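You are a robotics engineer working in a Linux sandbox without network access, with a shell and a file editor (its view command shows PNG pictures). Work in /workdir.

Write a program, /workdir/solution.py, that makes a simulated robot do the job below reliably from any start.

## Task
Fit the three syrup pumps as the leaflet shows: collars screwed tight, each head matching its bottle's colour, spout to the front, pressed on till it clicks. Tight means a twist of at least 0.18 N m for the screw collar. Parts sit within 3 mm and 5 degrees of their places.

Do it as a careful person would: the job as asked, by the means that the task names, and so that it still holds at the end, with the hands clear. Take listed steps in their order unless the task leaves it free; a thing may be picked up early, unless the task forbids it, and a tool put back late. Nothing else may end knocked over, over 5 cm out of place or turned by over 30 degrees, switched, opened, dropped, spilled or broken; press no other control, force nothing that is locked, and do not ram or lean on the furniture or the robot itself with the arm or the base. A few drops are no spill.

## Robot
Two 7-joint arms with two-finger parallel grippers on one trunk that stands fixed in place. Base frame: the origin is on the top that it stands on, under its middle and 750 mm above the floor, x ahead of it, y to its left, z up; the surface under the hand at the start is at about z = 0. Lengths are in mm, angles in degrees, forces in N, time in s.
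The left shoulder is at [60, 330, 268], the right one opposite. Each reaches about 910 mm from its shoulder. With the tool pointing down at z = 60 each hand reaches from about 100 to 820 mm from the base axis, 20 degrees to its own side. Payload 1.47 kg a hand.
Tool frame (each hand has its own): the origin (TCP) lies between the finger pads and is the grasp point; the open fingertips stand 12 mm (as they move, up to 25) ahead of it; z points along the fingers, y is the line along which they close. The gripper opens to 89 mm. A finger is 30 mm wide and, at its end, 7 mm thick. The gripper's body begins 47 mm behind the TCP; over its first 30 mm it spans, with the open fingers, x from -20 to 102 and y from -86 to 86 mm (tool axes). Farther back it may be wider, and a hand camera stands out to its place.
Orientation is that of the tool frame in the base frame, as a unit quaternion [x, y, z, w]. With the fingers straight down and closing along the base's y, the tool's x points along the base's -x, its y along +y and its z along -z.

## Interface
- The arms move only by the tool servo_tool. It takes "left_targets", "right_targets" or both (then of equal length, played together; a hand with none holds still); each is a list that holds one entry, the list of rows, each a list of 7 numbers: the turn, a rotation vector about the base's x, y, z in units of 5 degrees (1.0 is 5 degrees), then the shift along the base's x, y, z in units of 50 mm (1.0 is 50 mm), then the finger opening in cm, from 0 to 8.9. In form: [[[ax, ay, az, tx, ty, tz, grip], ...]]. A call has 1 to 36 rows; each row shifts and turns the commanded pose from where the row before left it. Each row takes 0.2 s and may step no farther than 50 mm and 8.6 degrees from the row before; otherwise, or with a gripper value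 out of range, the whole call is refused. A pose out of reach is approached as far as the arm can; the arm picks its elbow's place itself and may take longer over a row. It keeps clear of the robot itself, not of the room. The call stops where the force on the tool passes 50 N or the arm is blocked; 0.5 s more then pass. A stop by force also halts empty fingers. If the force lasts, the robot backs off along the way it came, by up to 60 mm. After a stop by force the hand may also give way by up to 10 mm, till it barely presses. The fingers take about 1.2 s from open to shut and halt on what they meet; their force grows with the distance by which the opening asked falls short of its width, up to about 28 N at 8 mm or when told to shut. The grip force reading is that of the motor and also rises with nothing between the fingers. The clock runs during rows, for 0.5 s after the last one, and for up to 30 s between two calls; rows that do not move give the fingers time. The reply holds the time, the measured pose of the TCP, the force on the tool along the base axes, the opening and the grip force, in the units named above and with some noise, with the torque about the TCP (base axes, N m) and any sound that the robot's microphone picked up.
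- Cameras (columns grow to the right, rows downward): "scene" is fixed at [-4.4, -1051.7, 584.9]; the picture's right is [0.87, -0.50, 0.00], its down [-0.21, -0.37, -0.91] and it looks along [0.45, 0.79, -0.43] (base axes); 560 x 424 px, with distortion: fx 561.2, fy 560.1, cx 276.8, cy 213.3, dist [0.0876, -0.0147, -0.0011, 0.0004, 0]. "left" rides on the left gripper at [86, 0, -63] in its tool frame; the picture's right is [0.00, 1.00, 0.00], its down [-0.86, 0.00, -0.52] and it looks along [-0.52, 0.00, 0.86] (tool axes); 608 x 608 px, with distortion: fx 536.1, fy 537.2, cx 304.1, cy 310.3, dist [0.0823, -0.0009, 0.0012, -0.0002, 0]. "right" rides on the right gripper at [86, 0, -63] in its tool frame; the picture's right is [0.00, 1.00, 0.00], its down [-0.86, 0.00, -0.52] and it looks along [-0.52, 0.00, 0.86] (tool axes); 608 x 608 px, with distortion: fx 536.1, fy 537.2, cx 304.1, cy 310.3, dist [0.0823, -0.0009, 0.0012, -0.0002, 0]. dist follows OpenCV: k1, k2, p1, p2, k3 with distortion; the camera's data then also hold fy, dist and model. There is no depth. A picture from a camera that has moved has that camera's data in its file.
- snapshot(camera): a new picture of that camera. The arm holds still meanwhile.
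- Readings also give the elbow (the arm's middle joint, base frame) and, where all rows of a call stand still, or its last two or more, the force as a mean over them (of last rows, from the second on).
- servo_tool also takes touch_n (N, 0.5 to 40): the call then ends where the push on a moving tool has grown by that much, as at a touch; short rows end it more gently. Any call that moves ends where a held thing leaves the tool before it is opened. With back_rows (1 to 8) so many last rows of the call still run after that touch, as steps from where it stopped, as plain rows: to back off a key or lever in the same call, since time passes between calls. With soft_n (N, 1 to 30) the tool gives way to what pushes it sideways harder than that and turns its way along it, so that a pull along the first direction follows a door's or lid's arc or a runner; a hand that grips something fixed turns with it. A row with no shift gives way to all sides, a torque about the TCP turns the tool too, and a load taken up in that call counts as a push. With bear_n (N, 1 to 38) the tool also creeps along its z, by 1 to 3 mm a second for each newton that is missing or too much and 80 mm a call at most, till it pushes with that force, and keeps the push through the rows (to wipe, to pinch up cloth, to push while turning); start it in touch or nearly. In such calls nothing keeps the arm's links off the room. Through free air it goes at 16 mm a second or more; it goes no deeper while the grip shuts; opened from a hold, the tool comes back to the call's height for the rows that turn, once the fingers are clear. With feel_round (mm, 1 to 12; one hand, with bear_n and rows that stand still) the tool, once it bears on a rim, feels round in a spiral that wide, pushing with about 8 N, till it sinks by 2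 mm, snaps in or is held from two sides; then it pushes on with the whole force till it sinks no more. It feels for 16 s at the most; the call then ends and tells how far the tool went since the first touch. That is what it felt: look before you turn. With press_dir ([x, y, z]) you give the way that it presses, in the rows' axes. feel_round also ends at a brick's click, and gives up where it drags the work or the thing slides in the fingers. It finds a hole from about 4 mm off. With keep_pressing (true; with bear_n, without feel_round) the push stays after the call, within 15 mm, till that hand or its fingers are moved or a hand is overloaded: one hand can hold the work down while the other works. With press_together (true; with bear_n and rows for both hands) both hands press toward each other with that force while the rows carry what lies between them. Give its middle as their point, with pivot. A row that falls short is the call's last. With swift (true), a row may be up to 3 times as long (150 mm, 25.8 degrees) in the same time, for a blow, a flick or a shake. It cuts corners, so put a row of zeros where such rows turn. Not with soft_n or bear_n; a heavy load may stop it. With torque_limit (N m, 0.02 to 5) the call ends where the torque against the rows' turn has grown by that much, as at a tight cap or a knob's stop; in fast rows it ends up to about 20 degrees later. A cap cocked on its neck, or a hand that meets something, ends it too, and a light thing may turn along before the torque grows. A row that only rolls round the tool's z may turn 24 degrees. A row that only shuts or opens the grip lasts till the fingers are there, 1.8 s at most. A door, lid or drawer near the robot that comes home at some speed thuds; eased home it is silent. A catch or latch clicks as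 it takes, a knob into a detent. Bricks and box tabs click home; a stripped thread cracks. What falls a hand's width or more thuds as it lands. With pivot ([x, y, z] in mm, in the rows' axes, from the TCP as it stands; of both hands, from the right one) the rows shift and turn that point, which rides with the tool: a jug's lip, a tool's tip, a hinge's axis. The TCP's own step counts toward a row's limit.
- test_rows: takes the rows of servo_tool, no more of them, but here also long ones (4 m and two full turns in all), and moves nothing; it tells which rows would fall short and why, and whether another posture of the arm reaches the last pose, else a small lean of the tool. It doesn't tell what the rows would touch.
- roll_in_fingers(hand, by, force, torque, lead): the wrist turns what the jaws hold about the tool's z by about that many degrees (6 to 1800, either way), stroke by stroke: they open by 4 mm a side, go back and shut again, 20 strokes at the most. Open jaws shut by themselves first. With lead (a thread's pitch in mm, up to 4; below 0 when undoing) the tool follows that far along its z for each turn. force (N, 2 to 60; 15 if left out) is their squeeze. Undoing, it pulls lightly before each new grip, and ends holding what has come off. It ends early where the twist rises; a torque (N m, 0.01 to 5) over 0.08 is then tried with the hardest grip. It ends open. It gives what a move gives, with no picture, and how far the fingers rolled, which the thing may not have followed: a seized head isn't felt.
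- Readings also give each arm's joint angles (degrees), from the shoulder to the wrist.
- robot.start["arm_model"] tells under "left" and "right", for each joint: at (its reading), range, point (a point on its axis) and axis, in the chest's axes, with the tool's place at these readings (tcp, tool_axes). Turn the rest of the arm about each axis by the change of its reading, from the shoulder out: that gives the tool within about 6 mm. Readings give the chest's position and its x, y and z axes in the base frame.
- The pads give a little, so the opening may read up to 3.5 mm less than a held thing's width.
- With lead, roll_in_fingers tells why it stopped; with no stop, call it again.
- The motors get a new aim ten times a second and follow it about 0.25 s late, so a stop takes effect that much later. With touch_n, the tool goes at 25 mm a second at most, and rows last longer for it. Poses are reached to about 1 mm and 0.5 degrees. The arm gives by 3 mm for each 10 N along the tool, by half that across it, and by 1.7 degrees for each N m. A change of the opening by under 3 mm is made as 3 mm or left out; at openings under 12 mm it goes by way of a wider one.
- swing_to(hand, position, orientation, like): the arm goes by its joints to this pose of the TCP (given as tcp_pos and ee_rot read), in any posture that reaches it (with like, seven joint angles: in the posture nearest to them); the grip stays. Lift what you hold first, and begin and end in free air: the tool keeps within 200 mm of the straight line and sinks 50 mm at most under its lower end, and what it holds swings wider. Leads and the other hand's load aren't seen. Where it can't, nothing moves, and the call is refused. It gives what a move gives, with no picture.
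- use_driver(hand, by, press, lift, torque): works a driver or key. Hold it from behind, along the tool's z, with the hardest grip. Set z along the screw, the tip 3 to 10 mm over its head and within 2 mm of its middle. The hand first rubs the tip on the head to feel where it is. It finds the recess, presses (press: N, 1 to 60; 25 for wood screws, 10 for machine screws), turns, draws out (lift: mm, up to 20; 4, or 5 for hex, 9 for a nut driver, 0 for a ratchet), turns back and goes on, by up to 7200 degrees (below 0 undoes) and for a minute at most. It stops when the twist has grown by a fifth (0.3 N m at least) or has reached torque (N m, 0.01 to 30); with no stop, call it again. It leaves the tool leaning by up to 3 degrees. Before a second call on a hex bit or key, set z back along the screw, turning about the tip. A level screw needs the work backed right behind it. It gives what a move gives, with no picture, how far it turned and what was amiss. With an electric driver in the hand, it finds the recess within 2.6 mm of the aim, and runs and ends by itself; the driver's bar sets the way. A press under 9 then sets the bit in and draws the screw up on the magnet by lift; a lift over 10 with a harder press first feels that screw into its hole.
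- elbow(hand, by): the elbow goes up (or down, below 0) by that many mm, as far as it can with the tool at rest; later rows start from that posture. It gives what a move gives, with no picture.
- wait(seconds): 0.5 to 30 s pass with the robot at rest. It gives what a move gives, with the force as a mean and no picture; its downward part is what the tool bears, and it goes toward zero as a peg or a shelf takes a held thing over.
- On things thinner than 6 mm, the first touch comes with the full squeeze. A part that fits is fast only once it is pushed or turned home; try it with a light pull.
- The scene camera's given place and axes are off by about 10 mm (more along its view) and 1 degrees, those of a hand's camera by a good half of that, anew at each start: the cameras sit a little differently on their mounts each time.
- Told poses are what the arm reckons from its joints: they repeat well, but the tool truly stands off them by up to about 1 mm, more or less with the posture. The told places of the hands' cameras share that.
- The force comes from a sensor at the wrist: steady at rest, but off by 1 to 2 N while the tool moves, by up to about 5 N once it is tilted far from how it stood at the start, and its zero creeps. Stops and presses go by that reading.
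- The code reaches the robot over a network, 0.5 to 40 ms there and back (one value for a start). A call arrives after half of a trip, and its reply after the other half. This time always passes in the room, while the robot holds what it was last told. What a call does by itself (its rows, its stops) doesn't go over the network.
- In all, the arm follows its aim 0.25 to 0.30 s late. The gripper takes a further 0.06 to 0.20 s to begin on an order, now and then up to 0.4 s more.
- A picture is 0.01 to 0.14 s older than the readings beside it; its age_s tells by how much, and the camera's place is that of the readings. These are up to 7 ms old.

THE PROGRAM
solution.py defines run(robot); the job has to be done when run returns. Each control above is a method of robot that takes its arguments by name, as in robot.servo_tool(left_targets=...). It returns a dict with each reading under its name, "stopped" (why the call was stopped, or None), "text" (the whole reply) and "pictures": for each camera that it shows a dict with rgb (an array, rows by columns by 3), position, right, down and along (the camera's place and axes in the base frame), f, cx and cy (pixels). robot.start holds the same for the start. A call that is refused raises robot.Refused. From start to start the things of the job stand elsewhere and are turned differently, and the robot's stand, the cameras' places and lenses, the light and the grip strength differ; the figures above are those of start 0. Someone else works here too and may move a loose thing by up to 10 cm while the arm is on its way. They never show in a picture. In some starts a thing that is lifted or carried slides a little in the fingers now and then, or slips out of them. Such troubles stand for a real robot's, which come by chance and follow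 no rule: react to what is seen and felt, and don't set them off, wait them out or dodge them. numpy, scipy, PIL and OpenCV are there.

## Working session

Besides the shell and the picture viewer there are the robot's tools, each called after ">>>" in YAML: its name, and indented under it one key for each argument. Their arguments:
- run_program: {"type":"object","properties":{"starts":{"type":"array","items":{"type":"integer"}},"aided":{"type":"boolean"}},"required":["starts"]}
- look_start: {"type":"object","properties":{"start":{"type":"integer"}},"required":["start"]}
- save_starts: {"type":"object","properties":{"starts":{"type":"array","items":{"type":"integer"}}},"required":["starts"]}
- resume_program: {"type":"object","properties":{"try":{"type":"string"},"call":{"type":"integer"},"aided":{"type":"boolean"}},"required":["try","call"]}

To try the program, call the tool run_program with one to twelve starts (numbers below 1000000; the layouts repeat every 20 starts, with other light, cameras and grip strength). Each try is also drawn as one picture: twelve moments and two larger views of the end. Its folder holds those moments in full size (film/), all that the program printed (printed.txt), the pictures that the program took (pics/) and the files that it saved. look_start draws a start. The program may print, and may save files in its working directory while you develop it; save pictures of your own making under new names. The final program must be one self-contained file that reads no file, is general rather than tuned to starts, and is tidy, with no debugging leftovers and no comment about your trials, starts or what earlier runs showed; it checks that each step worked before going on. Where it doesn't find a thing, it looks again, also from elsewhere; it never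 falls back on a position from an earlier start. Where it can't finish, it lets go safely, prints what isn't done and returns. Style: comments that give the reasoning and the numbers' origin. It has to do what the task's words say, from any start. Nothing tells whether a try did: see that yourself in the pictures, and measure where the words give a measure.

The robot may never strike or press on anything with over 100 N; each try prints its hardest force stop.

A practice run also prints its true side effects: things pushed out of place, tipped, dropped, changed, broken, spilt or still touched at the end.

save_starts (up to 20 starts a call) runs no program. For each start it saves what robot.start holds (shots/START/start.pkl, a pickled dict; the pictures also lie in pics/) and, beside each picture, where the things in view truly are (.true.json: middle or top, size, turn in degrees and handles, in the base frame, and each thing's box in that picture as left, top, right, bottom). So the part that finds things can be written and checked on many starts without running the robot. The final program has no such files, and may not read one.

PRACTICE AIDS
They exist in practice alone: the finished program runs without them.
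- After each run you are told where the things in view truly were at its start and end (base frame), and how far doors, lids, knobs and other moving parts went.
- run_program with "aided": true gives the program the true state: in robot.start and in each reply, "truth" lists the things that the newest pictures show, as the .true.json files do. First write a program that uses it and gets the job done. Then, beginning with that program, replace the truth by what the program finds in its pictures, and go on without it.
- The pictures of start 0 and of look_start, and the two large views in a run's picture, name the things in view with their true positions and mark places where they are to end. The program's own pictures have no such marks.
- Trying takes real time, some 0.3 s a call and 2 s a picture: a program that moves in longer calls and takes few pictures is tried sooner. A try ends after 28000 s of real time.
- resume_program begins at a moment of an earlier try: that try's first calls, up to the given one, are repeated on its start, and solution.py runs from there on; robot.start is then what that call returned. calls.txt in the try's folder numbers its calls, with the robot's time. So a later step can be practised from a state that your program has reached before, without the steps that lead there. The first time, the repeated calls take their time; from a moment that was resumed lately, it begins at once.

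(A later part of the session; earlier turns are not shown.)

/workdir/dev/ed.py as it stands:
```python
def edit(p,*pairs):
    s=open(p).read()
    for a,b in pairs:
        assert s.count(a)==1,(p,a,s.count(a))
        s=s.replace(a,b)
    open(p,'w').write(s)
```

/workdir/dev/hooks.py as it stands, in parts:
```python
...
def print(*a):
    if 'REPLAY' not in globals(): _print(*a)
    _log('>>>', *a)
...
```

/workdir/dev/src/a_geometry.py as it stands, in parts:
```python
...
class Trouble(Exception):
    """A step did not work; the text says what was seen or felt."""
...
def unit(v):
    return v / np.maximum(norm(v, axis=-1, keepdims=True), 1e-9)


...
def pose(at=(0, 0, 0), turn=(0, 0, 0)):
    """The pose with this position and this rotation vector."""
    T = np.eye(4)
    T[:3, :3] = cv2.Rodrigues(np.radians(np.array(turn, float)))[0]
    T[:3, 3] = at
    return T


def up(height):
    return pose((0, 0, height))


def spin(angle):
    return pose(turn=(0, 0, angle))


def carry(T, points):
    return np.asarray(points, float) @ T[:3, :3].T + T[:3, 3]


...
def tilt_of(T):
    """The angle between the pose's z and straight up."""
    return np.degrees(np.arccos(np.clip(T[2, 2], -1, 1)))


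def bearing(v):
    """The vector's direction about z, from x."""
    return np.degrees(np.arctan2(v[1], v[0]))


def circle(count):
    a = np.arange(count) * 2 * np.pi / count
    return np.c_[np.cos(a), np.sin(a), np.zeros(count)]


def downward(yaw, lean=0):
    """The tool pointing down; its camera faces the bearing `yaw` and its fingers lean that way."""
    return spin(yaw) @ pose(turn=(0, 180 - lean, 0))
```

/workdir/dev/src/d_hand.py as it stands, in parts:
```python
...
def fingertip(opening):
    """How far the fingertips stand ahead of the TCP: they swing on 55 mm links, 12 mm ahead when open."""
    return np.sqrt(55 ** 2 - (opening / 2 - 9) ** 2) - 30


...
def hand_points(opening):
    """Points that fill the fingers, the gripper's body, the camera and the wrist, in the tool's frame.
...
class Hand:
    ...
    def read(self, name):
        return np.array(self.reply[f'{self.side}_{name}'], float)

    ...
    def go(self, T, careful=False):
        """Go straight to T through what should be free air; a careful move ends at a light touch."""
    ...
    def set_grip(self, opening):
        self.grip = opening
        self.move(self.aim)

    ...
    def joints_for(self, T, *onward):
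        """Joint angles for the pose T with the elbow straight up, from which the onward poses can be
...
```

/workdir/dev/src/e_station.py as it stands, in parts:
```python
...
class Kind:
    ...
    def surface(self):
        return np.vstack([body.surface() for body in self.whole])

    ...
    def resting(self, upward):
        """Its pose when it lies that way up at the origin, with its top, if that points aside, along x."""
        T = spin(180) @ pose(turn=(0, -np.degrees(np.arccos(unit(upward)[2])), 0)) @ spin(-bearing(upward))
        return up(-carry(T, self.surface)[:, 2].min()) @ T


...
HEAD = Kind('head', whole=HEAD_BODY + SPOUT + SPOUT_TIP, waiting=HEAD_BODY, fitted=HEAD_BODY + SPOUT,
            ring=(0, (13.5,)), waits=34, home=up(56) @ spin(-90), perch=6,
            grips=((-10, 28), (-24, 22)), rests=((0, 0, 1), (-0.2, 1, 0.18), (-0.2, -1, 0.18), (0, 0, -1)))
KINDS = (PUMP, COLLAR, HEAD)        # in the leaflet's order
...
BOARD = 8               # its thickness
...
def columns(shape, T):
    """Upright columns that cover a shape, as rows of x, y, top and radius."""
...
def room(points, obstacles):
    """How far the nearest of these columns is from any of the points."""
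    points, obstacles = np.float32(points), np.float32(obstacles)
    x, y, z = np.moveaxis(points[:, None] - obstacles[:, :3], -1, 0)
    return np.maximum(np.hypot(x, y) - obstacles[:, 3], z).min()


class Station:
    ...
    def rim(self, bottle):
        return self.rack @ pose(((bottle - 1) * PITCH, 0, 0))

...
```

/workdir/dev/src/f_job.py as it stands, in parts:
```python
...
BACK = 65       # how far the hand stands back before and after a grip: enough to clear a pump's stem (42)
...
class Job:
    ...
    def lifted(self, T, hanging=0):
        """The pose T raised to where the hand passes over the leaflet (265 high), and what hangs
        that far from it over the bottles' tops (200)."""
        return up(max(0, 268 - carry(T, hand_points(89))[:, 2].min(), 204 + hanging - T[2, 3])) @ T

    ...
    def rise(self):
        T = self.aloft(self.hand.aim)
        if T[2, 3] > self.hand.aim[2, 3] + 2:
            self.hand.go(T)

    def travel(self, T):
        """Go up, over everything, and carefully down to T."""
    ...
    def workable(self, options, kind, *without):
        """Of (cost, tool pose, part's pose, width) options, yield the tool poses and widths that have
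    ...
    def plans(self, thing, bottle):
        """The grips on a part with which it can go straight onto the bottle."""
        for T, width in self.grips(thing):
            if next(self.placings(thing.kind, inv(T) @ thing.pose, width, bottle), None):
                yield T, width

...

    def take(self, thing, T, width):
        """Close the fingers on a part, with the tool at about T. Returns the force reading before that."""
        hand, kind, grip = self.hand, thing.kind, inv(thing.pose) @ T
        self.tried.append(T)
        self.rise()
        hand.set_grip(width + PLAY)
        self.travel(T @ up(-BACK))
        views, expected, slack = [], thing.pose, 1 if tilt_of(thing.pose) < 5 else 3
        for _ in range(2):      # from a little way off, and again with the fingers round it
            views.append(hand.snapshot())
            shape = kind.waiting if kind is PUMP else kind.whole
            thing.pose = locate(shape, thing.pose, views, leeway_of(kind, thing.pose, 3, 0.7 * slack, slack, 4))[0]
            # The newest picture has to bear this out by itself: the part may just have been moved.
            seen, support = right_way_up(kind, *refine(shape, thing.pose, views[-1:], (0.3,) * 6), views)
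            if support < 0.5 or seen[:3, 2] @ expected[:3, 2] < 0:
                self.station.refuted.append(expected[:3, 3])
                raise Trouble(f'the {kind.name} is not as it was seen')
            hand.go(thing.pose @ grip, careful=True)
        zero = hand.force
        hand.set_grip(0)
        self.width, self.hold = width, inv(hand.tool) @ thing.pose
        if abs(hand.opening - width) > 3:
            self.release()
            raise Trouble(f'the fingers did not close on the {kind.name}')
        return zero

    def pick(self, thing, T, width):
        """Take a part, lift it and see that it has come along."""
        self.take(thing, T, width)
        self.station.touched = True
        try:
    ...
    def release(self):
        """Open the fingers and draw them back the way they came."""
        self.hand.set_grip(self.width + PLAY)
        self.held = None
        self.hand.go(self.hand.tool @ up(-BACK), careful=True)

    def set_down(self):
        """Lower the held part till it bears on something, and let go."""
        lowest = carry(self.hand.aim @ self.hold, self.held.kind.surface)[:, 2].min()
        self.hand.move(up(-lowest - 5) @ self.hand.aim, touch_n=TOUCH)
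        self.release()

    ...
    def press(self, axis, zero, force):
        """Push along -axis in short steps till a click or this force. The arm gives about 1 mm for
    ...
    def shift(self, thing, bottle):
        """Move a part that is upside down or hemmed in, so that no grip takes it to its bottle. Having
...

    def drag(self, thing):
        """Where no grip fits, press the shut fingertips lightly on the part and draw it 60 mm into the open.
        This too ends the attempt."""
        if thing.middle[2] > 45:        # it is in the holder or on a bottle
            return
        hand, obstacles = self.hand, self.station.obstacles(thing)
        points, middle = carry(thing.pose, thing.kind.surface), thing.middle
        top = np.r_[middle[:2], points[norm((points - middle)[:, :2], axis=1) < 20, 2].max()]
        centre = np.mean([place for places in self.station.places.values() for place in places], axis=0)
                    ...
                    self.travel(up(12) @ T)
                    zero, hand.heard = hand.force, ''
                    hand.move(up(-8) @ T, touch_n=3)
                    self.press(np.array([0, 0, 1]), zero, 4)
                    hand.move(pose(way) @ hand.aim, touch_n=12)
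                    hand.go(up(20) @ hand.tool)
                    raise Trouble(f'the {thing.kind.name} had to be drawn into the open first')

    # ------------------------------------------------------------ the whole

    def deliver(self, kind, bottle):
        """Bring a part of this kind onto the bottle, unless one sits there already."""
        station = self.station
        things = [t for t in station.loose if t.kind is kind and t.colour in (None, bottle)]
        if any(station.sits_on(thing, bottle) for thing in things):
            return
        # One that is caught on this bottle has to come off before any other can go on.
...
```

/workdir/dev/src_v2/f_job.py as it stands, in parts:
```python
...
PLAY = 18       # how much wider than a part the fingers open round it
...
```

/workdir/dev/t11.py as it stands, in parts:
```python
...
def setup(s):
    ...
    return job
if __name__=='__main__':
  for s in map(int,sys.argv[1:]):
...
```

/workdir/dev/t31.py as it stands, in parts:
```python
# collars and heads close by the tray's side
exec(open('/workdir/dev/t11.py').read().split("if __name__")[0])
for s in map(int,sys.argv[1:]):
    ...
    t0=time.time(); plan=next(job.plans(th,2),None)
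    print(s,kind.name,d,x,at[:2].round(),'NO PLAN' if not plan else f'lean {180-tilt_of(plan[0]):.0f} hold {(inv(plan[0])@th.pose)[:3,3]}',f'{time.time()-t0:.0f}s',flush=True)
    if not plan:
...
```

View /workdir/dev/m.png

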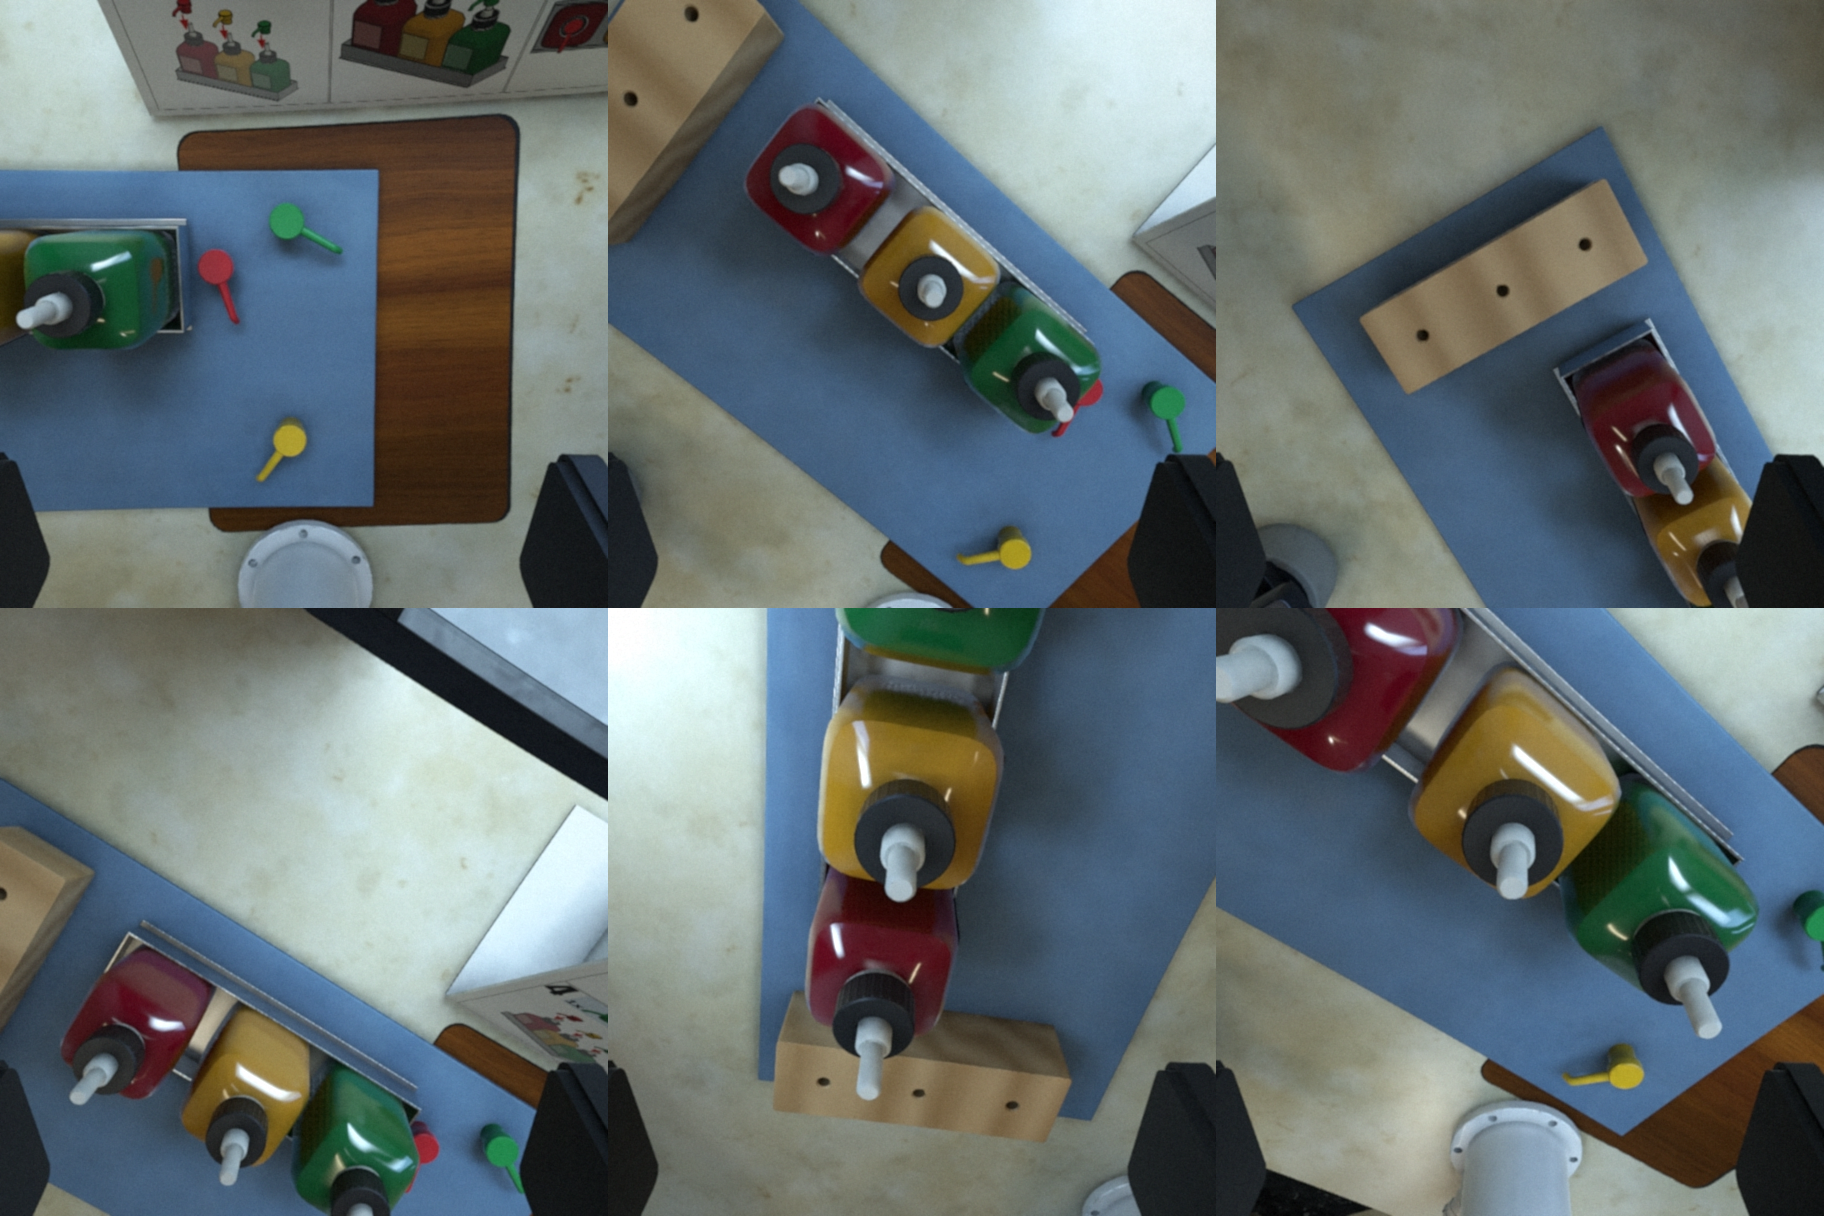

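```bash
cd /workdir/dev; cp -r src src_v7; python3 - <<'EOF'
from ed import edit
s=open('src/f_job.py').read()
a=s.index('    def drag(self, thing):'); b=s.index('    # ------------------------------------------------------------ the whole')
new='''    def ways_out(self, thing):
        """The four best level shifts of 60 mm for bringing a part into the open."""
        obstacles, points = self.station.obstacles(thing), carry(thing.pose, thing.kind.surface[::10])
        centre = np.mean([place for places in self.station.places.values() for place in places], axis=0)

        def merit(way):
            # The hand can't point straight down within 250 mm of its shoulder.
            at = (thing.middle + way)[:2]
            gaps = [min(room(points + share * way, obstacles), 50) for share in (0.2, 0.5, 1)]
            return sum(gaps) + min(norm(at - self.hand.shoulder[:2]), 270) - 0.1 * norm(at - centre)

        return sorted(60 * circle(12), key=merit, reverse=True)[:4]

    def pinches(self, thing):
        """Options for straddling the part however it is turned: a head from its back to its spout's tip, say.
        Such a hold is too loose for fitting, but the fingers can always stand along a wall."""
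        points = carry(thing.pose, thing.kind.surface)
        for yaw, lean, aside in itertools.product(range(0, 360, 15), range(-45, 46, 15), (0, 7, -7)):
            T = pose(thing.middle) @ downward(yaw, lean) @ pose((aside, 0, 0))
            # As deep as the board allows where the fingertips stand farthest ahead, at an opening of 18 mm.
            T = T @ up((BOARD + 2 - carry(T, hand_points(18))[:, 2].min()) / T[2, 2])
            x, y, z = carry(inv(T), points).T
            x, y, z = (a[abs(x) < 15] for a in (x, y, z))
            width = round(np.ptp(y))
            contacts = [x[(abs(y - end) < 1) & (z < fingertip(width) - 3)] for end in (y.min(), y.max())]
            if width + PLAY < 89 and all(map(len, contacts)):
                skew = abs(contacts[0].mean() - contacts[1].mean())
                yield 0.3 * abs(lean) + abs(aside) + skew, T @ pose((0, y.min() + width / 2, 0)), thing.pose, width

    def carry_out(self, thing, T, width, way):
        """Pinch the part and carry it that way, just higher than the board's edge."""
        hand = self.hand
        self.reach(thing, T, width)
        hand.set_grip(0)
        self.held = thing
        try:
            hand.go(up(BOARD + 2) @ hand.aim, careful=True)
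            hand.go(pose(way) @ hand.aim, careful=True)
        finally:
            self.set_down()

    def touches(self, thing):
        """Options for setting the shut fingertips on the part's top, or a little toward the open from there."""
        points, middle, way = carry(thing.pose, thing.kind.surface), thing.middle, unit(self.ways_out(thing)[0])
        top = np.r_[middle[:2], points[norm((points - middle)[:, :2], axis=1) < 20, 2].max()]
        leans = [downward(0)] + [downward(side, lean) for side in range(0, 360, 45) for lean in (15, 30, 45)]
        for lean, yaw, ahead in itertools.product(leans, range(0, 360, 30), (0, 12)):
            turn = lean @ spin(yaw)
            lowest = (*np.clip(-100 * turn[2, :2], (-15, -7), (15, 7)), fingertip(0))
            T = pose(top + ahead * way - carry(turn, lowest)) @ turn
            yield 0.3 * (180 - tilt_of(T)) + 2 * ahead, T, thing.pose, -PLAY

    def roll_out(self, thing, T, width, way):
        """Press lightly on the part and stroke it that way, so that it rolls, slides or at least turns."""
        hand = self.hand
        self.tried.append(T)
        self.rise()
        hand.set_grip(width + PLAY)
        self.travel(up(12) @ T)
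        zero, hand.heard = hand.force, ''
        hand.move(up(-8) @ T, touch_n=3)
        self.press(np.array([0, 0, 1]), zero, 4)
        hand.move(pose(way) @ hand.aim, touch_n=12)
        hand.go(up(20) @ hand.tool)

    def drag(self, thing):
        """Where no proper grip fits, bring the part into the open anyhow. This too ends the attempt."""
        if thing.middle[2] > 45:        # it is in the holder or on a bottle
            return
        obstacles, ways = self.station.obstacles(thing), self.ways_out(thing)
        for options, move in ((self.pinches, self.carry_out), (self.touches, self.roll_out)):
            for T, width in self.workable(options(thing), thing.kind, thing):
                for way in ways:
                    end = pose(way) @ T
                    if (room(carry(end, hand_points(width + PLAY)), obstacles) > 3
                            and self.hand.joints_for(self.lifted(T), T, end, end @ up(-BACK)) is not None):
                        move(thing, T, width, way)
                        raise Trouble(f'the {thing.kind.name} had to be drawn into the open first')

'''
open('src/f_job.py','w').write(s[:a]+new+s[b:])
edit('src/f_job.py',
('''    def take(self, thing, T, width):
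        """Close the fingers on a part, with the tool at about T. Returns the force reading before that."""
''','''    def reach(self, thing, T, width):
        """Bring the open fingers round a part, with the tool at about T."""
'''),
('''            hand.go(thing.pose @ grip, careful=True)
        zero = hand.force
        hand.set_grip(0)
        self.width, self.hold = width, inv(hand.tool) @ thing.pose
        if abs(hand.opening - width) > 3:
            self.release()
            raise Trouble(f'the fingers did not close on the {kind.name}')
        return zero
''','''            hand.go(thing.pose @ grip, careful=True)
        self.width, self.hold = width, inv(hand.tool) @ thing.pose

    def take(self, thing, T, width):
        """Close the fingers on a part. Returns the force reading before that."""
        self.reach(thing, T, width)
        zero = self.hand.force
        self.hand.set_grip(0)
        if abs(self.hand.opening - width) > 3:
            self.release()
            raise Trouble(f'the fingers did not close on the {thing.kind.name}')
        return zero
'''))
EOF
cat > t32.py <<'EOF'
# Monte Carlo: upright and lying parts close to the tray, the holder or each other
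exec(open('/workdir/dev/t11.py').read().split("if __name__")[0])
import collections
seed=int(sys.argv[1]); N=int(sys.argv[2]); mode=sys.argv[3]; only=eval(sys.argv[4]) if len(sys.argv)>4 else None
class Stop(Exception): pass
def case(i):
    rng=np.random.default_rng([seed,i]); s=int(rng.integers(20)); job=setup(s); S=job.station
    n=int(rng.integers(0 if mode=='lie' else 1,3)); kind=KINDS[n]; b=int(rng.integers(3)); S.fitted=[n+1 if i<b else n for i in range(3)]
    mine=[t for t in S.loose if t.kind is kind]; th=mine[b]
    S.loose=[t for t in S.loose if KINDS.index(t.kind)>n]+(mine[b+1:] if kind is HEAD else [])
    home=th.pose.copy(); obs=S.obstacles()
    for k in range(3000):
        a=rng.uniform(0,2*np.pi)
        if mode=='lie':
            r=rng.uniform(40,160); c=S.rim(b)[:2,3] if rng.random()<.6 else home[:2,3]
            th.pose=pose((c[0]+r*np.cos(a),c[1]+r*np.sin(a),BOARD))@spin(rng.uniform(0,360))@kind.resting(kind.rests[rng.integers(len(kind.rests))])
        else:
            r=rng.uniform(30,100); th.pose=pose((r*np.cos(a),r*np.sin(a),0))@home@spin(rng.uniform(-60,60))
        P=carry(th.pose,kind.surface[::5]); gap=room(P,obs)
        if 1<gap<30 and (abs(carry(inv(job.board),th.middle)[:2])<(285,135)).all(): break
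    else: return None
    S.loose.append(th); return s,job,th,b,gap
tally=collections.Counter()
for i in only or range(N):
    c=case(i)
    if not c: continue
    s,job,th,b,gap=c; S=job.station; kind=th.kind
    t0=time.time(); plan=next(job.plans(th,b),None); head=f'{i} lay {s:2} {kind.name:6} b{b} {th.middle[:2].round()} tilt {tilt_of(th.pose):.0f} yaw {bearing(th.pose[:3,0]):.0f} gap {gap:.0f} base {norm(th.middle[:2]-(60,-330)):.0f}:'
    if plan: tally[kind.name,'direct']+=1; continue
    def stop(name):
        def f(thing,T,w,way=None): raise Stop(name,T,w,way)
        return f
    job.pick,job.carry_out,job.roll_out=map(stop,('shift','pinch','roll'))
    try: job.shift(th,b); job.drag(th)
    except Stop as e:
        name,T,w,way=e.args; tally[kind.name,name]+=1
        print(head,name,'w',w,'lean %.0f'%(180-tilt_of(T)),'way',way if way is None else way[:2].round(),f'{time.time()-t0:.0f}s',flush=True)
    else: tally[kind.name,'STUCK']+=1; print(head,'STUCK',f'{time.time()-t0:.0f}s',flush=True)
print(sorted(tally.items()))
EOF
cat tv.py | head -30; export OMP_NUM_THREADS=1 OPENBLAS_NUM_THREADS=1; (timeout 550 python3 t32.py 1 60 up > o1.txt 2>&1 &  timeout 550 python3 t32.py 2 50 lie > o2.txt 2>&1; wait); cat o1.txt o2.txt
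```

```text
import sys,pickle,json,glob,os,time,types
sys.path.insert(0,'/workdir/dev')
exec(''.join(open(f).read() for f in sorted(glob.glob('/workdir/dev/src/[a-y]_*.py'))))
from vis import draw,save
np.set_printoptions(precision=2,suppress=True,linewidth=200)
def fake(start=0):
    return types.SimpleNamespace(start=pickle.load(open(f'/workdir/shots/{start}/start.pkl','rb')))
def snap(f,hand):
    d=pickle.load(open(f,'rb')); hand.reply=d['last']; return View(list(d['snap']['pictures'].values())[0],hand)
def over(v,shape,T,cover=(),gain=1.3):
    P,n=v.edges(shape,T,cover); uv=v.project(carry(T,P)); g,c=v.nearest_edges(uv,n,1.5); ok=(c>.2)&(abs(g)<1.1)
    return draw(v,[(uv[ok],(0,255,0)),(uv[~ok],(255,0,255))],gain=gain)
8 lay  0 head   b2 [ 452. -408.] tilt 0 yaw -134 gap 2 base 400: pinch w 14 lean 0 way [-60.   0.] 10s
11 lay 18 collar b2 [ 282. -301.] tilt 0 yaw -6 gap 16 base 224: pinch w 39 lean 45 way [-30.  52.] 16s
15 lay  5 head   b0 [ 253. -316.] tilt 0 yaw 31 gap 7 base 193: pinch w 66 lean 15 way [52. 30.] 11s
23 lay  0 head   b2 [ 446. -348.] tilt 0 yaw -147 gap 9 base 386: pinch w 17 lean 0 way [-60.   0.] 10s
29 lay  2 head   b0 [ 323. -177.] tilt 0 yaw -147 gap 6 base 305: pinch w 47 lean 30 way [ -0. -60.] 11s
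36 lay  2 head   b2 [ 430. -170.] tilt 0 yaw -144 gap 22 base 403: roll w -12 lean 30 way [-30. -52.] 18s
42 lay 13 head   b1 [ 174. -341.] tilt 0 yaw -33 gap 15 base 114: shift w 28 lean 40 way None 7s
45 lay  3 head   b2 [ 404. -222.] tilt 0 yaw -151 gap 9 base 360: pinch w 66 lean 15 way [ -0. -60.] 11s
52 lay 14 head   b2 [ 400. -294.] tilt 0 yaw -117 gap 4 base 342: pinch w 27 lean 15 way [ -0. -60.] 10s
[(('collar', 'direct'), 30), (('collar', 'pinch'), 1), (('head', 'direct'), 21), (('head', 'pinch'), 6), (('head', 'roll'), 1), (('head', 'shift'), 1)]
<string>:400: RuntimeWarning: invalid value encountered in sqrt
0 lay 16 pump   b0 [219.  18.] tilt 85 yaw 121 gap 10 base 383: pinch w 23 lean 15 way [-52.  30.] 7s
1 lay  5 head   b0 [ 323. -272.] tilt 180 yaw -4 gap 28 base 269: shift w 22 lean 50 way None 6s
2 lay 10 head   b0 [ 283. -262.] tilt 180 yaw -133 gap 6 base 233: roll w -12 lean 30 way [ 30. -52.] 14s
4 lay 16 collar b1 [ 260. -170.] tilt 180 yaw -43 gap 21 base 256: shift w 39 lean 40 way None 6s
5 lay 15 head   b0 [ 166. -315.] tilt 80 yaw -13 gap 5 base 107: roll w -12 lean 30 way [ 52. -30.] 11s
6 lay  4 head   b2 [300. -65.] tilt 180 yaw 112 gap 4 base 358: shift w 22 lean 50 way None 6s
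8 lay 10 pump   b2 [ 226. -264.] tilt 85 yaw 155 gap 17 base 178: roll w -12 lean 15 way [ 0. 60.] 17s
9 lay 18 collar b2 [ 301. -233.] tilt 90 yaw -171 gap 4 base 260: roll w -12 lean 45 way [-30.  52.] 14s
10 lay 15 head   b1 [340. -57.] tilt 180 yaw 60 gap 22 base 391: shift w 22 lean 50 way None 6s
11 lay 10 pump   b1 [276. -91.] tilt 85 yaw -84 gap 21 base 323: roll w -12 lean 0 way [ -0. -60.] 11s
12 lay 11 head   b1 [ 421. -173.] tilt 180 yaw -115 gap 24 base 393: shift w 22 lean 40 way None 5s
15 lay 18 pump   b2 [ 371. -384.] tilt 85 yaw -31 gap 4 base 316: pinch w 48 lean 15 way [-60.   0.] 4s
16 lay  0 pump   b1 [281. -64.] tilt 85 yaw 96 gap 5 base 346: roll w -12 lean 15 way [ -0. -60.] 12s
18 lay  7 pump   b0 [300.  65.] tilt 85 yaw -173 gap 10 base 462: roll w -12 lean 0 way [-52. -30.] 11s
19 lay 18 collar b0 [ 282. -119.] tilt 90 yaw 172 gap 27 base 306: shift w 39 lean 20 way None 4s
21 lay  3 collar b1 [285.  75.] tilt 180 yaw 128 gap 26 base 463: shift w 39 lean 40 way None 6s
23 lay 14 collar b2 [ 292. -230.] tilt 90 yaw 37 gap 28 base 253: shift w 20.0 lean 40 way None 18s
24 lay 10 collar b0 [411.  68.] tilt 180 yaw -71 gap 3 base 531: pinch w 39 lean 15 way [ 52. -30.] 10s
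26 lay  8 collar b1 [ 291. -136.] tilt 90 yaw 59 gap 20 base 301: shift w 20.0 lean 40 way None 9s
27 lay 13 head   b2 [ 283. -123.] tilt 80 yaw -116 gap 8 base 304: shift w 22 lean 10 way None 4s
28 lay  5 pump   b1 [290.   4.] tilt 85 yaw 76 gap 11 base 405: roll w -12 lean 30 way [-30. -52.] 12s
29 lay  2 pump   b0 [ 453. -169.] tilt 85 yaw -76 gap 4 base 425: roll w -12 lean 15 way [ -0. -60.] 13s
30 lay  5 collar b1 [290. -83.] tilt 180 yaw 93 gap 7 base 337: shift w 39 lean 40 way None 10s
32 lay 11 pump   b0 [312. 183.] tilt 85 yaw -165 gap 8 base 572: roll w -12 lean 0 way [ 0. 60.] 12s
34 lay  1 head   b2 [351.   5.] tilt 80 yaw 84 gap 17 base 444: shift w 22 lean 10 way None 4s
35 lay 15 collar b2 [ 205. -315.] tilt 180 yaw 13 gap 3 base 146: shift w 39 lean 40 way None 5s
36 lay  2 pump   b0 [300.  57.] tilt 85 yaw 80 gap 29 base 455: pinch w 67 lean 15 way [ -0. -60.] 5s
38 lay  9 collar b1 [ 351. -143.] tilt 90 yaw -48 gap 27 base 346: shift w 39 lean 10 way None 4s
39 lay 12 head   b2 [258. -53.] tilt 80 yaw -148 gap 23 base 340: shift w 26.0 lean 22 way None 10s
42 lay  8 pump   b1 [250.  49.] tilt 85 yaw 127 gap 13 base 424: pinch w 24 lean 0 way [-60.   0.] 11s
43 lay  4 head   b1 [302. -54.] tilt 180 yaw -131 gap 22 base 367: shift w 22 lean 40 way None 5s
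46 lay  1 head   b2 [ 434. -288.] tilt 180 yaw -80 gap 12 base 376: shift w 22 lean 50 way None 5s
[(('collar', 'direct'), 7), (('collar', 'pinch'), 1), (('collar', 'roll'), 1), (('collar', 'shift'), 8), (('head', 'direct'), 5), (('head', 'roll'), 2), (('head', 'shift'), 9), (('pump', 'direct'), 6), (('pump', 'pinch'), 4), (('pump', 'roll'), 7)]
```

```bash
cd /workdir/dev; python3 - <<'EOF'
from ed import edit
edit('src/f_job.py',
('''        points = carry(thing.pose, thing.kind.surface)
        for yaw, lean, aside in itertools.product(range(0, 360, 15), range(-45, 46, 15), (0, 7, -7)):
            T = pose(thing.middle) @ downward(yaw, lean) @ pose((aside, 0, 0))
''','''        points = carry(thing.pose, thing.kind.surface)
        spots = [thing.middle[:2]] + [column[:2] for column in columns(thing.kind.whole, thing.pose)[1::3]]
        for spot, yaw, lean, aside in itertools.product(spots, range(0, 360, 15), range(-45, 46, 15), (0, 7, -7)):
            T = pose((*spot, thing.middle[2])) @ downward(yaw, lean) @ pose((aside, 0, 0))
'''),
('''            width = round(np.ptp(y))
            contacts = [x[(abs(y - end) < 1) & (z < fingertip(width) - 3)] for end in (y.min(), y.max())]
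            if width + PLAY < 89 and all(map(len, contacts)):
                skew = abs(contacts[0].mean() - contacts[1].mean())
                yield 0.3 * abs(lean) + abs(aside) + skew, T @ pose((0, y.min() + width / 2, 0)), thing.pose, width
''','''            if len(y) and (width := round(np.ptp(y))) + PLAY < 89:
                contacts = [x[(abs(y - end) < 1) & (z < fingertip(width) - 3)] for end in (y.min(), y.max())]
                if all(map(len, contacts)):     # they had better face each other, near the part's middle
                    cost = abs(contacts[0].mean() - contacts[1].mean()) + 0.3 * norm(spot - thing.middle[:2])
                    yield cost + 0.3 * abs(lean) + abs(aside), T @ pose((0, y.min() + width / 2, 0)), thing.pose, width
'''))
EOF
cat > t33.py <<'EOF'
# draw Monte Carlo cases from above with the chosen move
import sys; args=sys.argv[1:]; sys.argv=['x',args[0],'0',args[1]]
exec(open('/workdir/dev/t32.py').read().split("tally=")[0])
ims=[]
for i in eval(args[2]):
    s,job,th,b,gap=case(i); S=job.station
    def stop(name):
        def f(thing,T,w,way=None): raise Stop(name,T,w,way)
        return f
    job.pick,job.carry_out,job.roll_out=map(stop,('shift','pinch','roll')); t0=time.time()
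    try: job.drag(th); name='STUCK'; T=None
    except Stop as e: name,T,w,way=e.args
    im=np.full((600,600,3),255,np.uint8); c=th.middle
    px=lambda p:(int(300-(p[1]-c[1])*1.6),int(300-(p[0]-c[0])*1.6))
    for x,y,top,r in sorted(S.obstacles(th),key=lambda o:o[2]): g=int(230-min(top,260)*.7); cv2.circle(im,px((x,y)),int(r*1.6),(g,g,g),-1)
    for p in carry(th.pose,th.kind.surface): cv2.circle(im,px(p),1,(0,0,255),-1)
    if T is not None:
        for p in carry(T,hand_points(w+PLAY)):
            if p[2]<130: cv2.circle(im,px(p),2 if p[2]<45 else 1,(255,0,0) if p[2]<45 else (0,160,0),-1)
        cv2.arrowedLine(im,px(c),px(c+way),(255,0,255),2)
    cv2.putText(im,f'{i} {th.kind.name} {name} {time.time()-t0:.0f}s',(5,20),0,.7,(0,0,0),2); ims.append(im)
while len(ims)%3: ims.append(ims[0]*0)
cv2.imwrite(args[3],np.vstack([np.hstack(ims[i:i+3]) for i in range(0,len(ims),3)]))
EOF
export OMP_NUM_THREADS=1 OPENBLAS_NUM_THREADS=1; python3 t33.py 1 up "[8,11,15,29,36,52]" m.png & python3 t33.py 2 lie "[2,5,8,9,11,16,18,28,32]" m2.png; wait
```

```text
(no output)
```

View /workdir/dev/m.png

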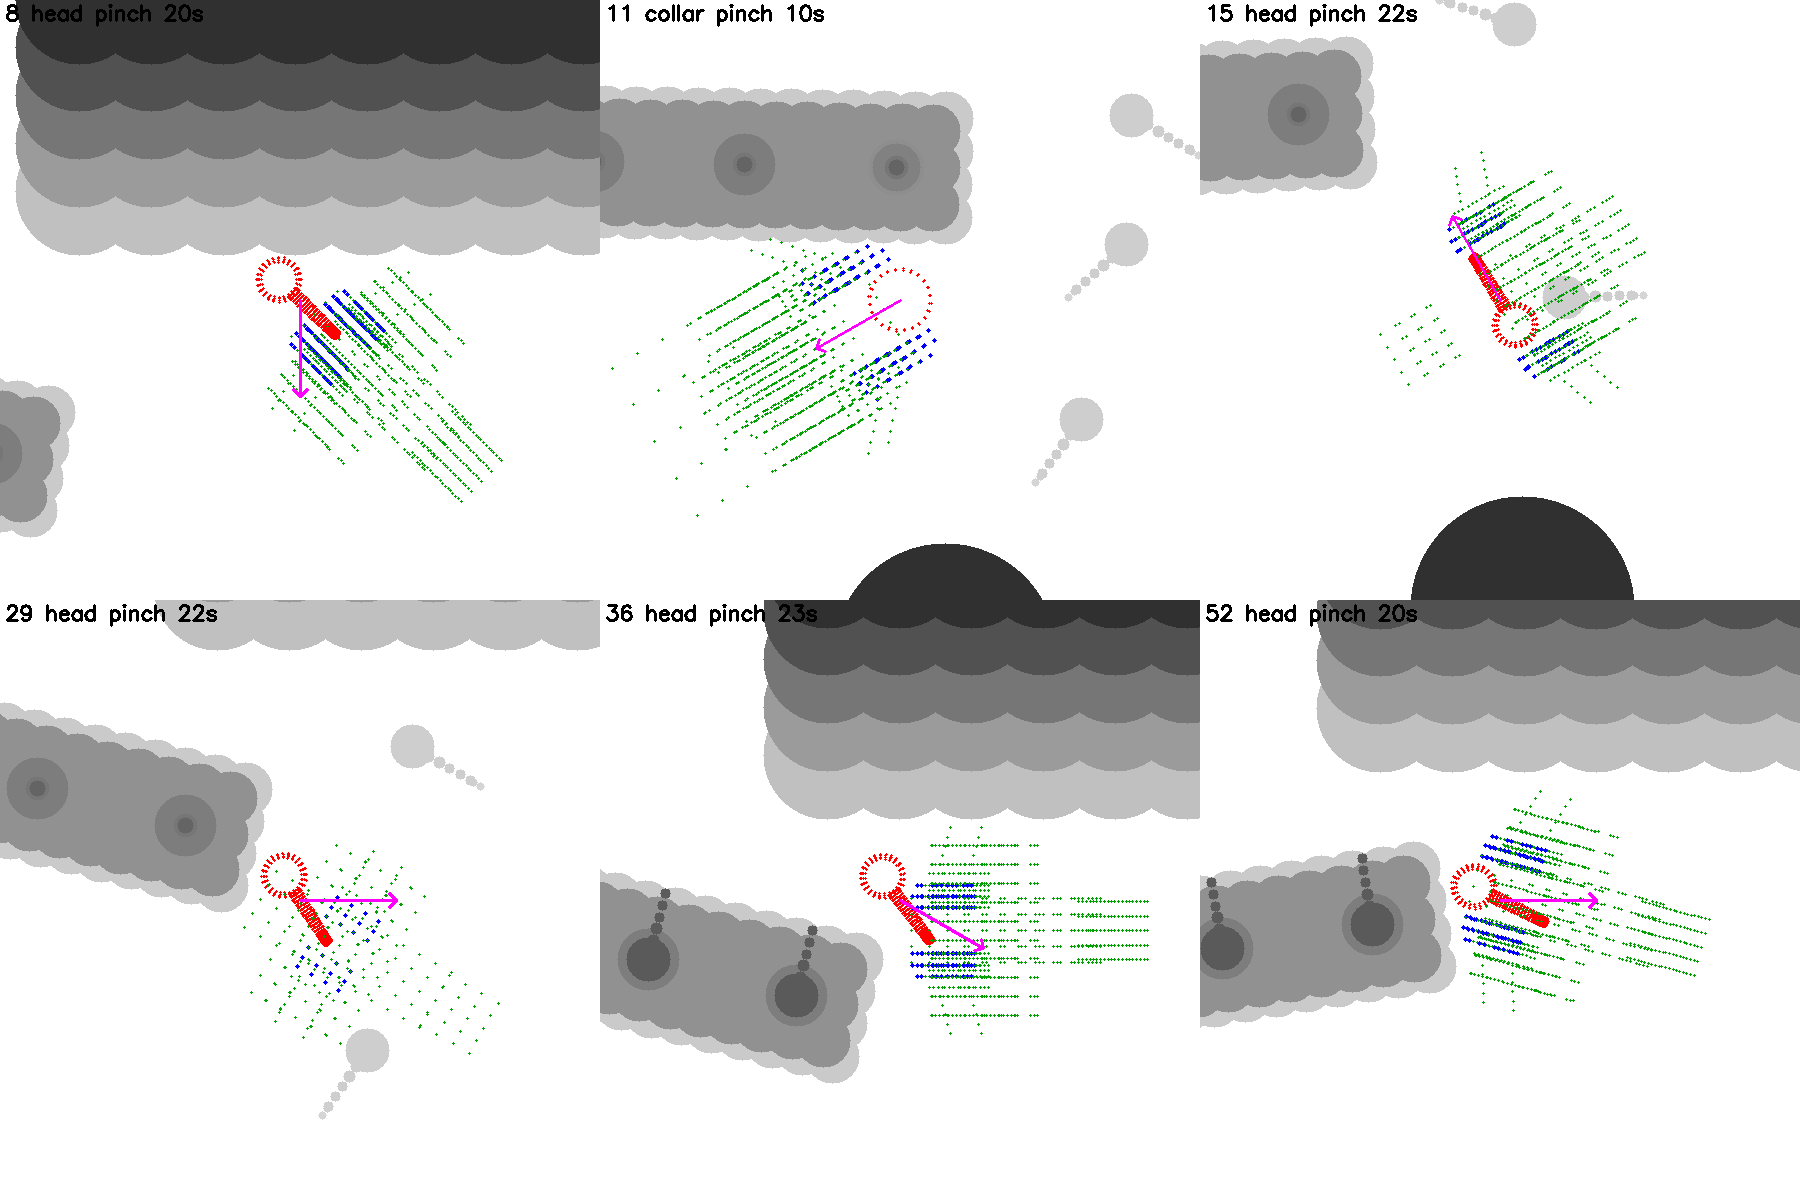

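View /workdir/dev/m2.png

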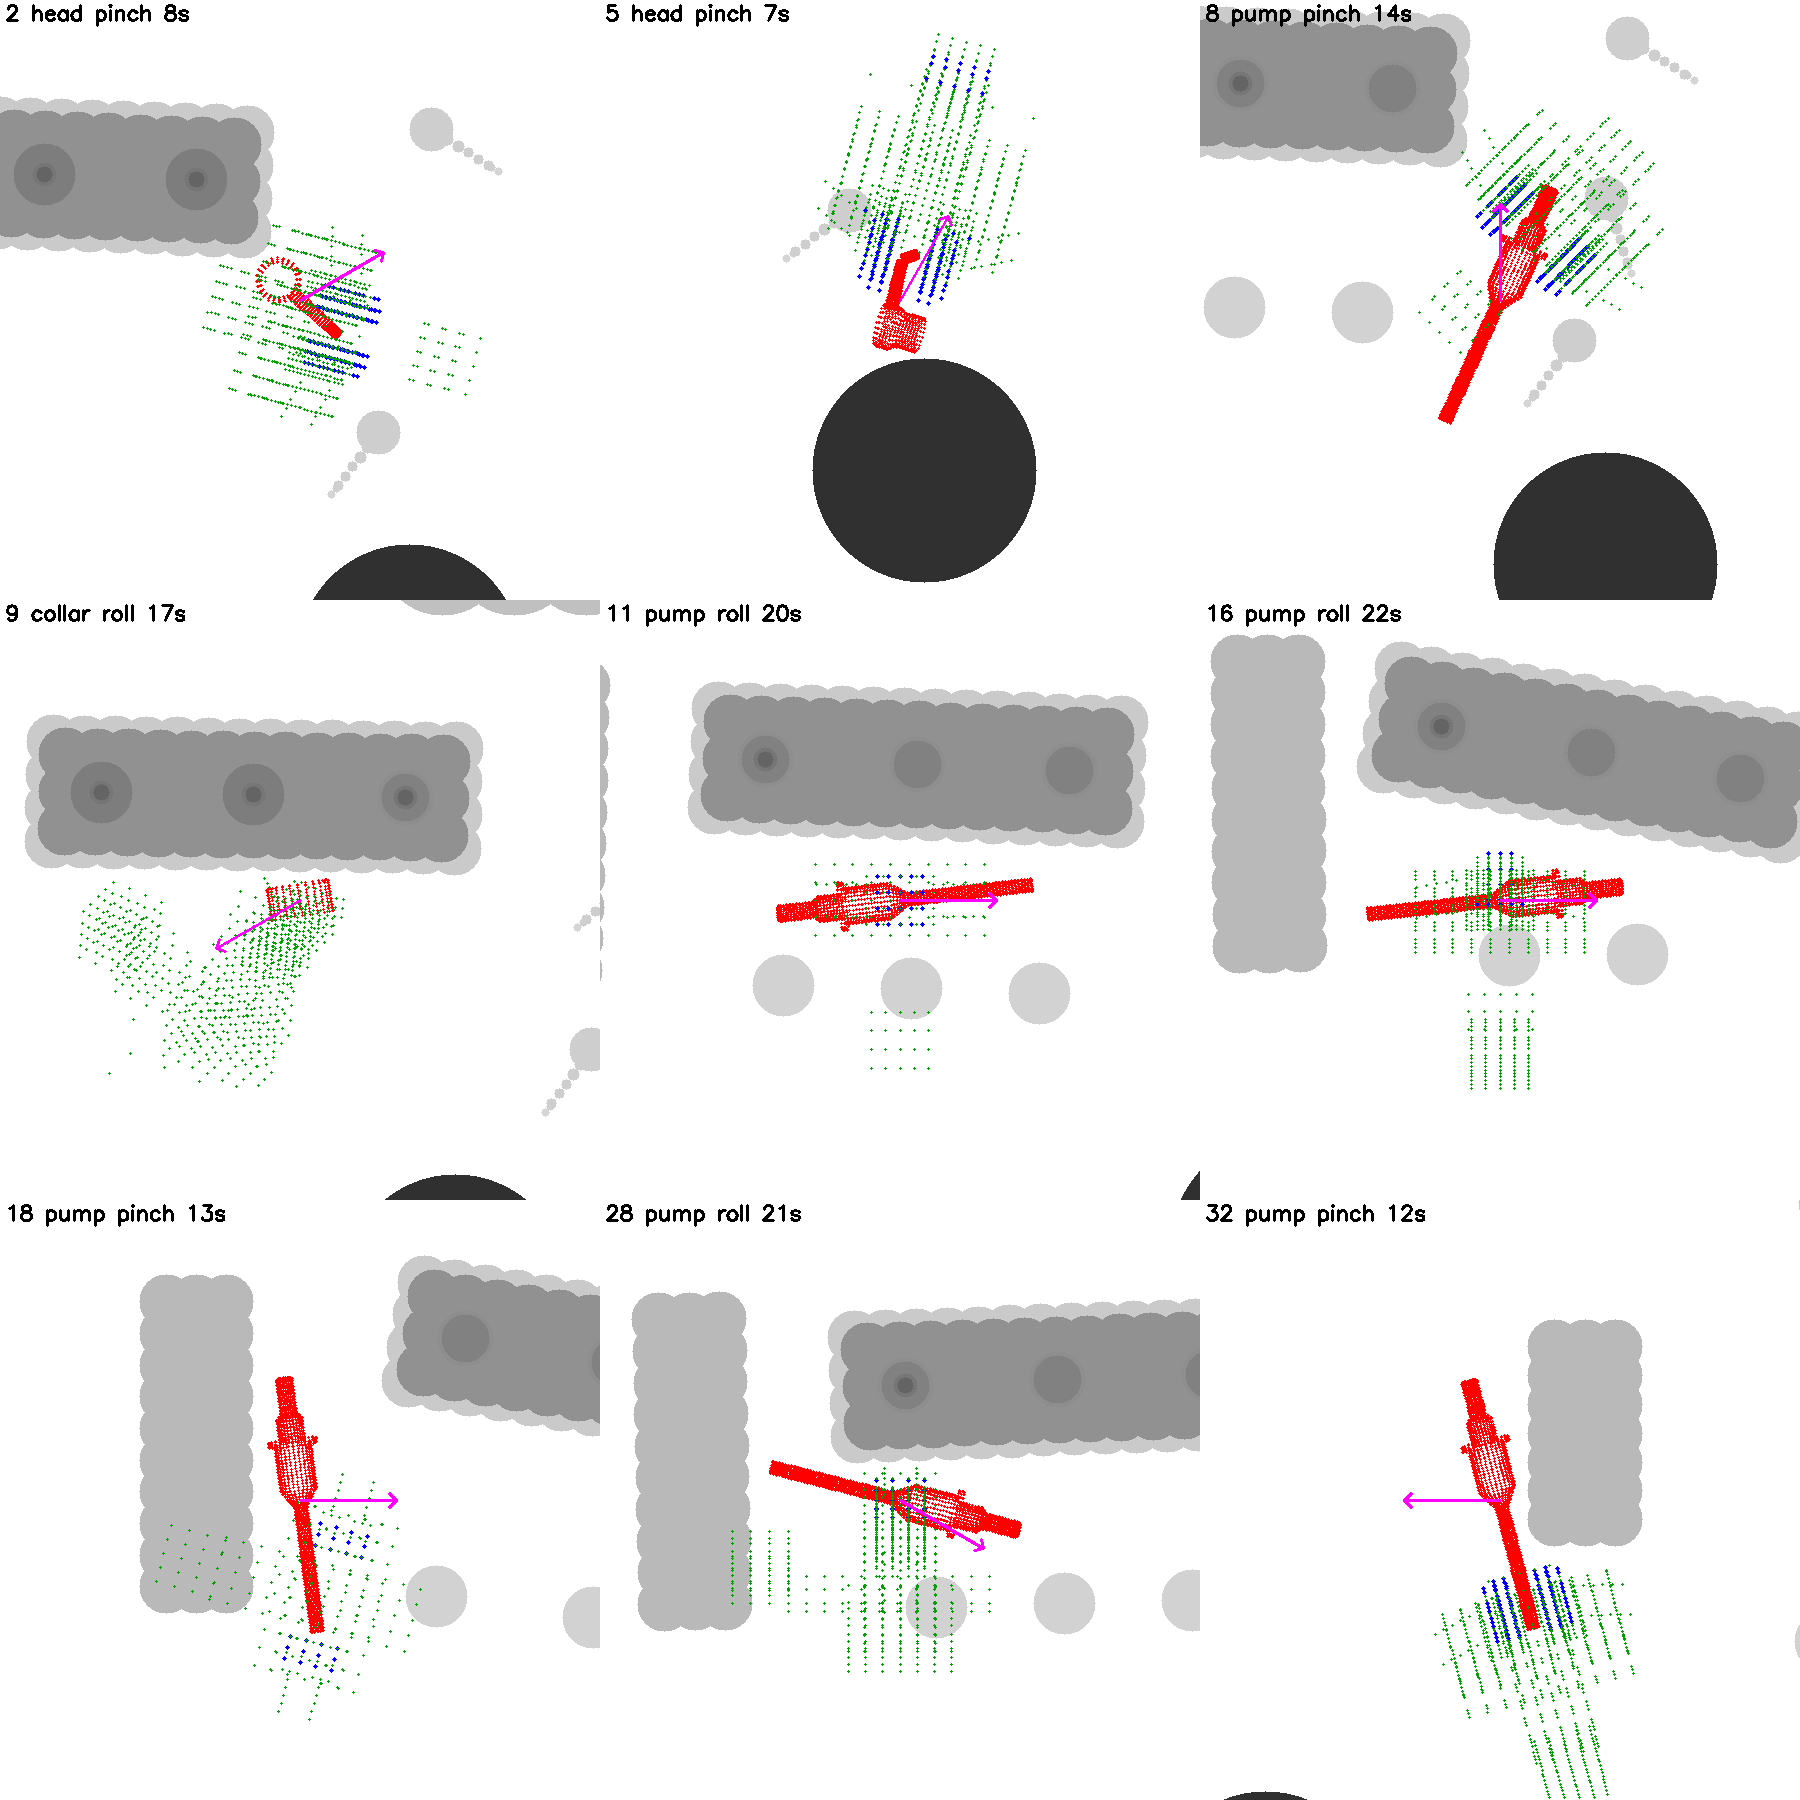

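```bash
cd /workdir/dev; python3 - <<'EOF'
s=open('src/f_job.py').read()
a=s.index('    def pinches(self, thing):'); b=s.index('    def carry_out(self')
new='''    def pinches(self, thing):
        """Options for pinching the part anywhere and however it is turned: a head by its spout, say, or from its
        back to the spout's tip. Such a hold is too loose for fitting, but it leaves the hand free to avoid a wall."""
        points = carry(thing.pose, thing.kind.surface)
        spots = [thing.middle] + [(*column[:2], 0) for column in columns(thing.kind.whole, thing.pose)[1::3]]
        slants = [(lean, 0) for lean in range(-45, 46, 15)] + list(itertools.product((-20, 0, 20), (-35, -18, 18, 35)))
        for spot, yaw, (lean, roll), aside in itertools.product(spots, range(0, 360, 15), slants, (0, 7, -7)):
            T = pose((*spot[:2], thing.middle[2])) @ downward(yaw, lean) @ pose((aside, 0, 0), (roll, 0, 0))
            inside = carry(inv(T), points)
            x, y, z = inside[abs(inside[:, 0]) < 15].T      # what the pads sweep over as they close
            if not len(y) or (width := round(np.ptp(y))) + PLAY >= 89:
                continue
            # As deep as the board allows, from open to shut; the tips stand farthest ahead at 18 mm.
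            T = T @ pose((0, y.min() + width / 2, 0))
            depth = (BOARD + 2 - min(carry(T, hand_points(w))[:, 2].min() for w in (18, width + PLAY))) / T[2, 2]
            first, second = (np.c_[x, z][(abs(y - end) < 1) & (z < depth + fingertip(width) - 3)]
                             for end in (y.min(), y.max()))
            if len(first) and len(second):      # the two contacts had better face each other, near the middle
                cost = norm(first.mean(0) - second.mean(0)) + 0.3 * norm((spot - thing.middle)[:2]) + abs(aside)
                yield cost + 0.3 * abs(lean) + 0.6 * abs(roll), T @ up(depth), thing.pose, width

'''
open('src/f_job.py','w').write(s[:a]+new+s[b:])
EOF
export OMP_NUM_THREADS=1 OPENBLAS_NUM_THREADS=1; python3 t33.py 2 lie "[9,11,16]" m.png & python3 t33.py 2 lie "[28,29,36]" m2.png; wait; python3 -c "
import cv2,numpy as np
cv2.imwrite('m.png',np.vstack([cv2.imread('m.png'),cv2.imread('m2.png')]))"
```

```text
(no output)
```

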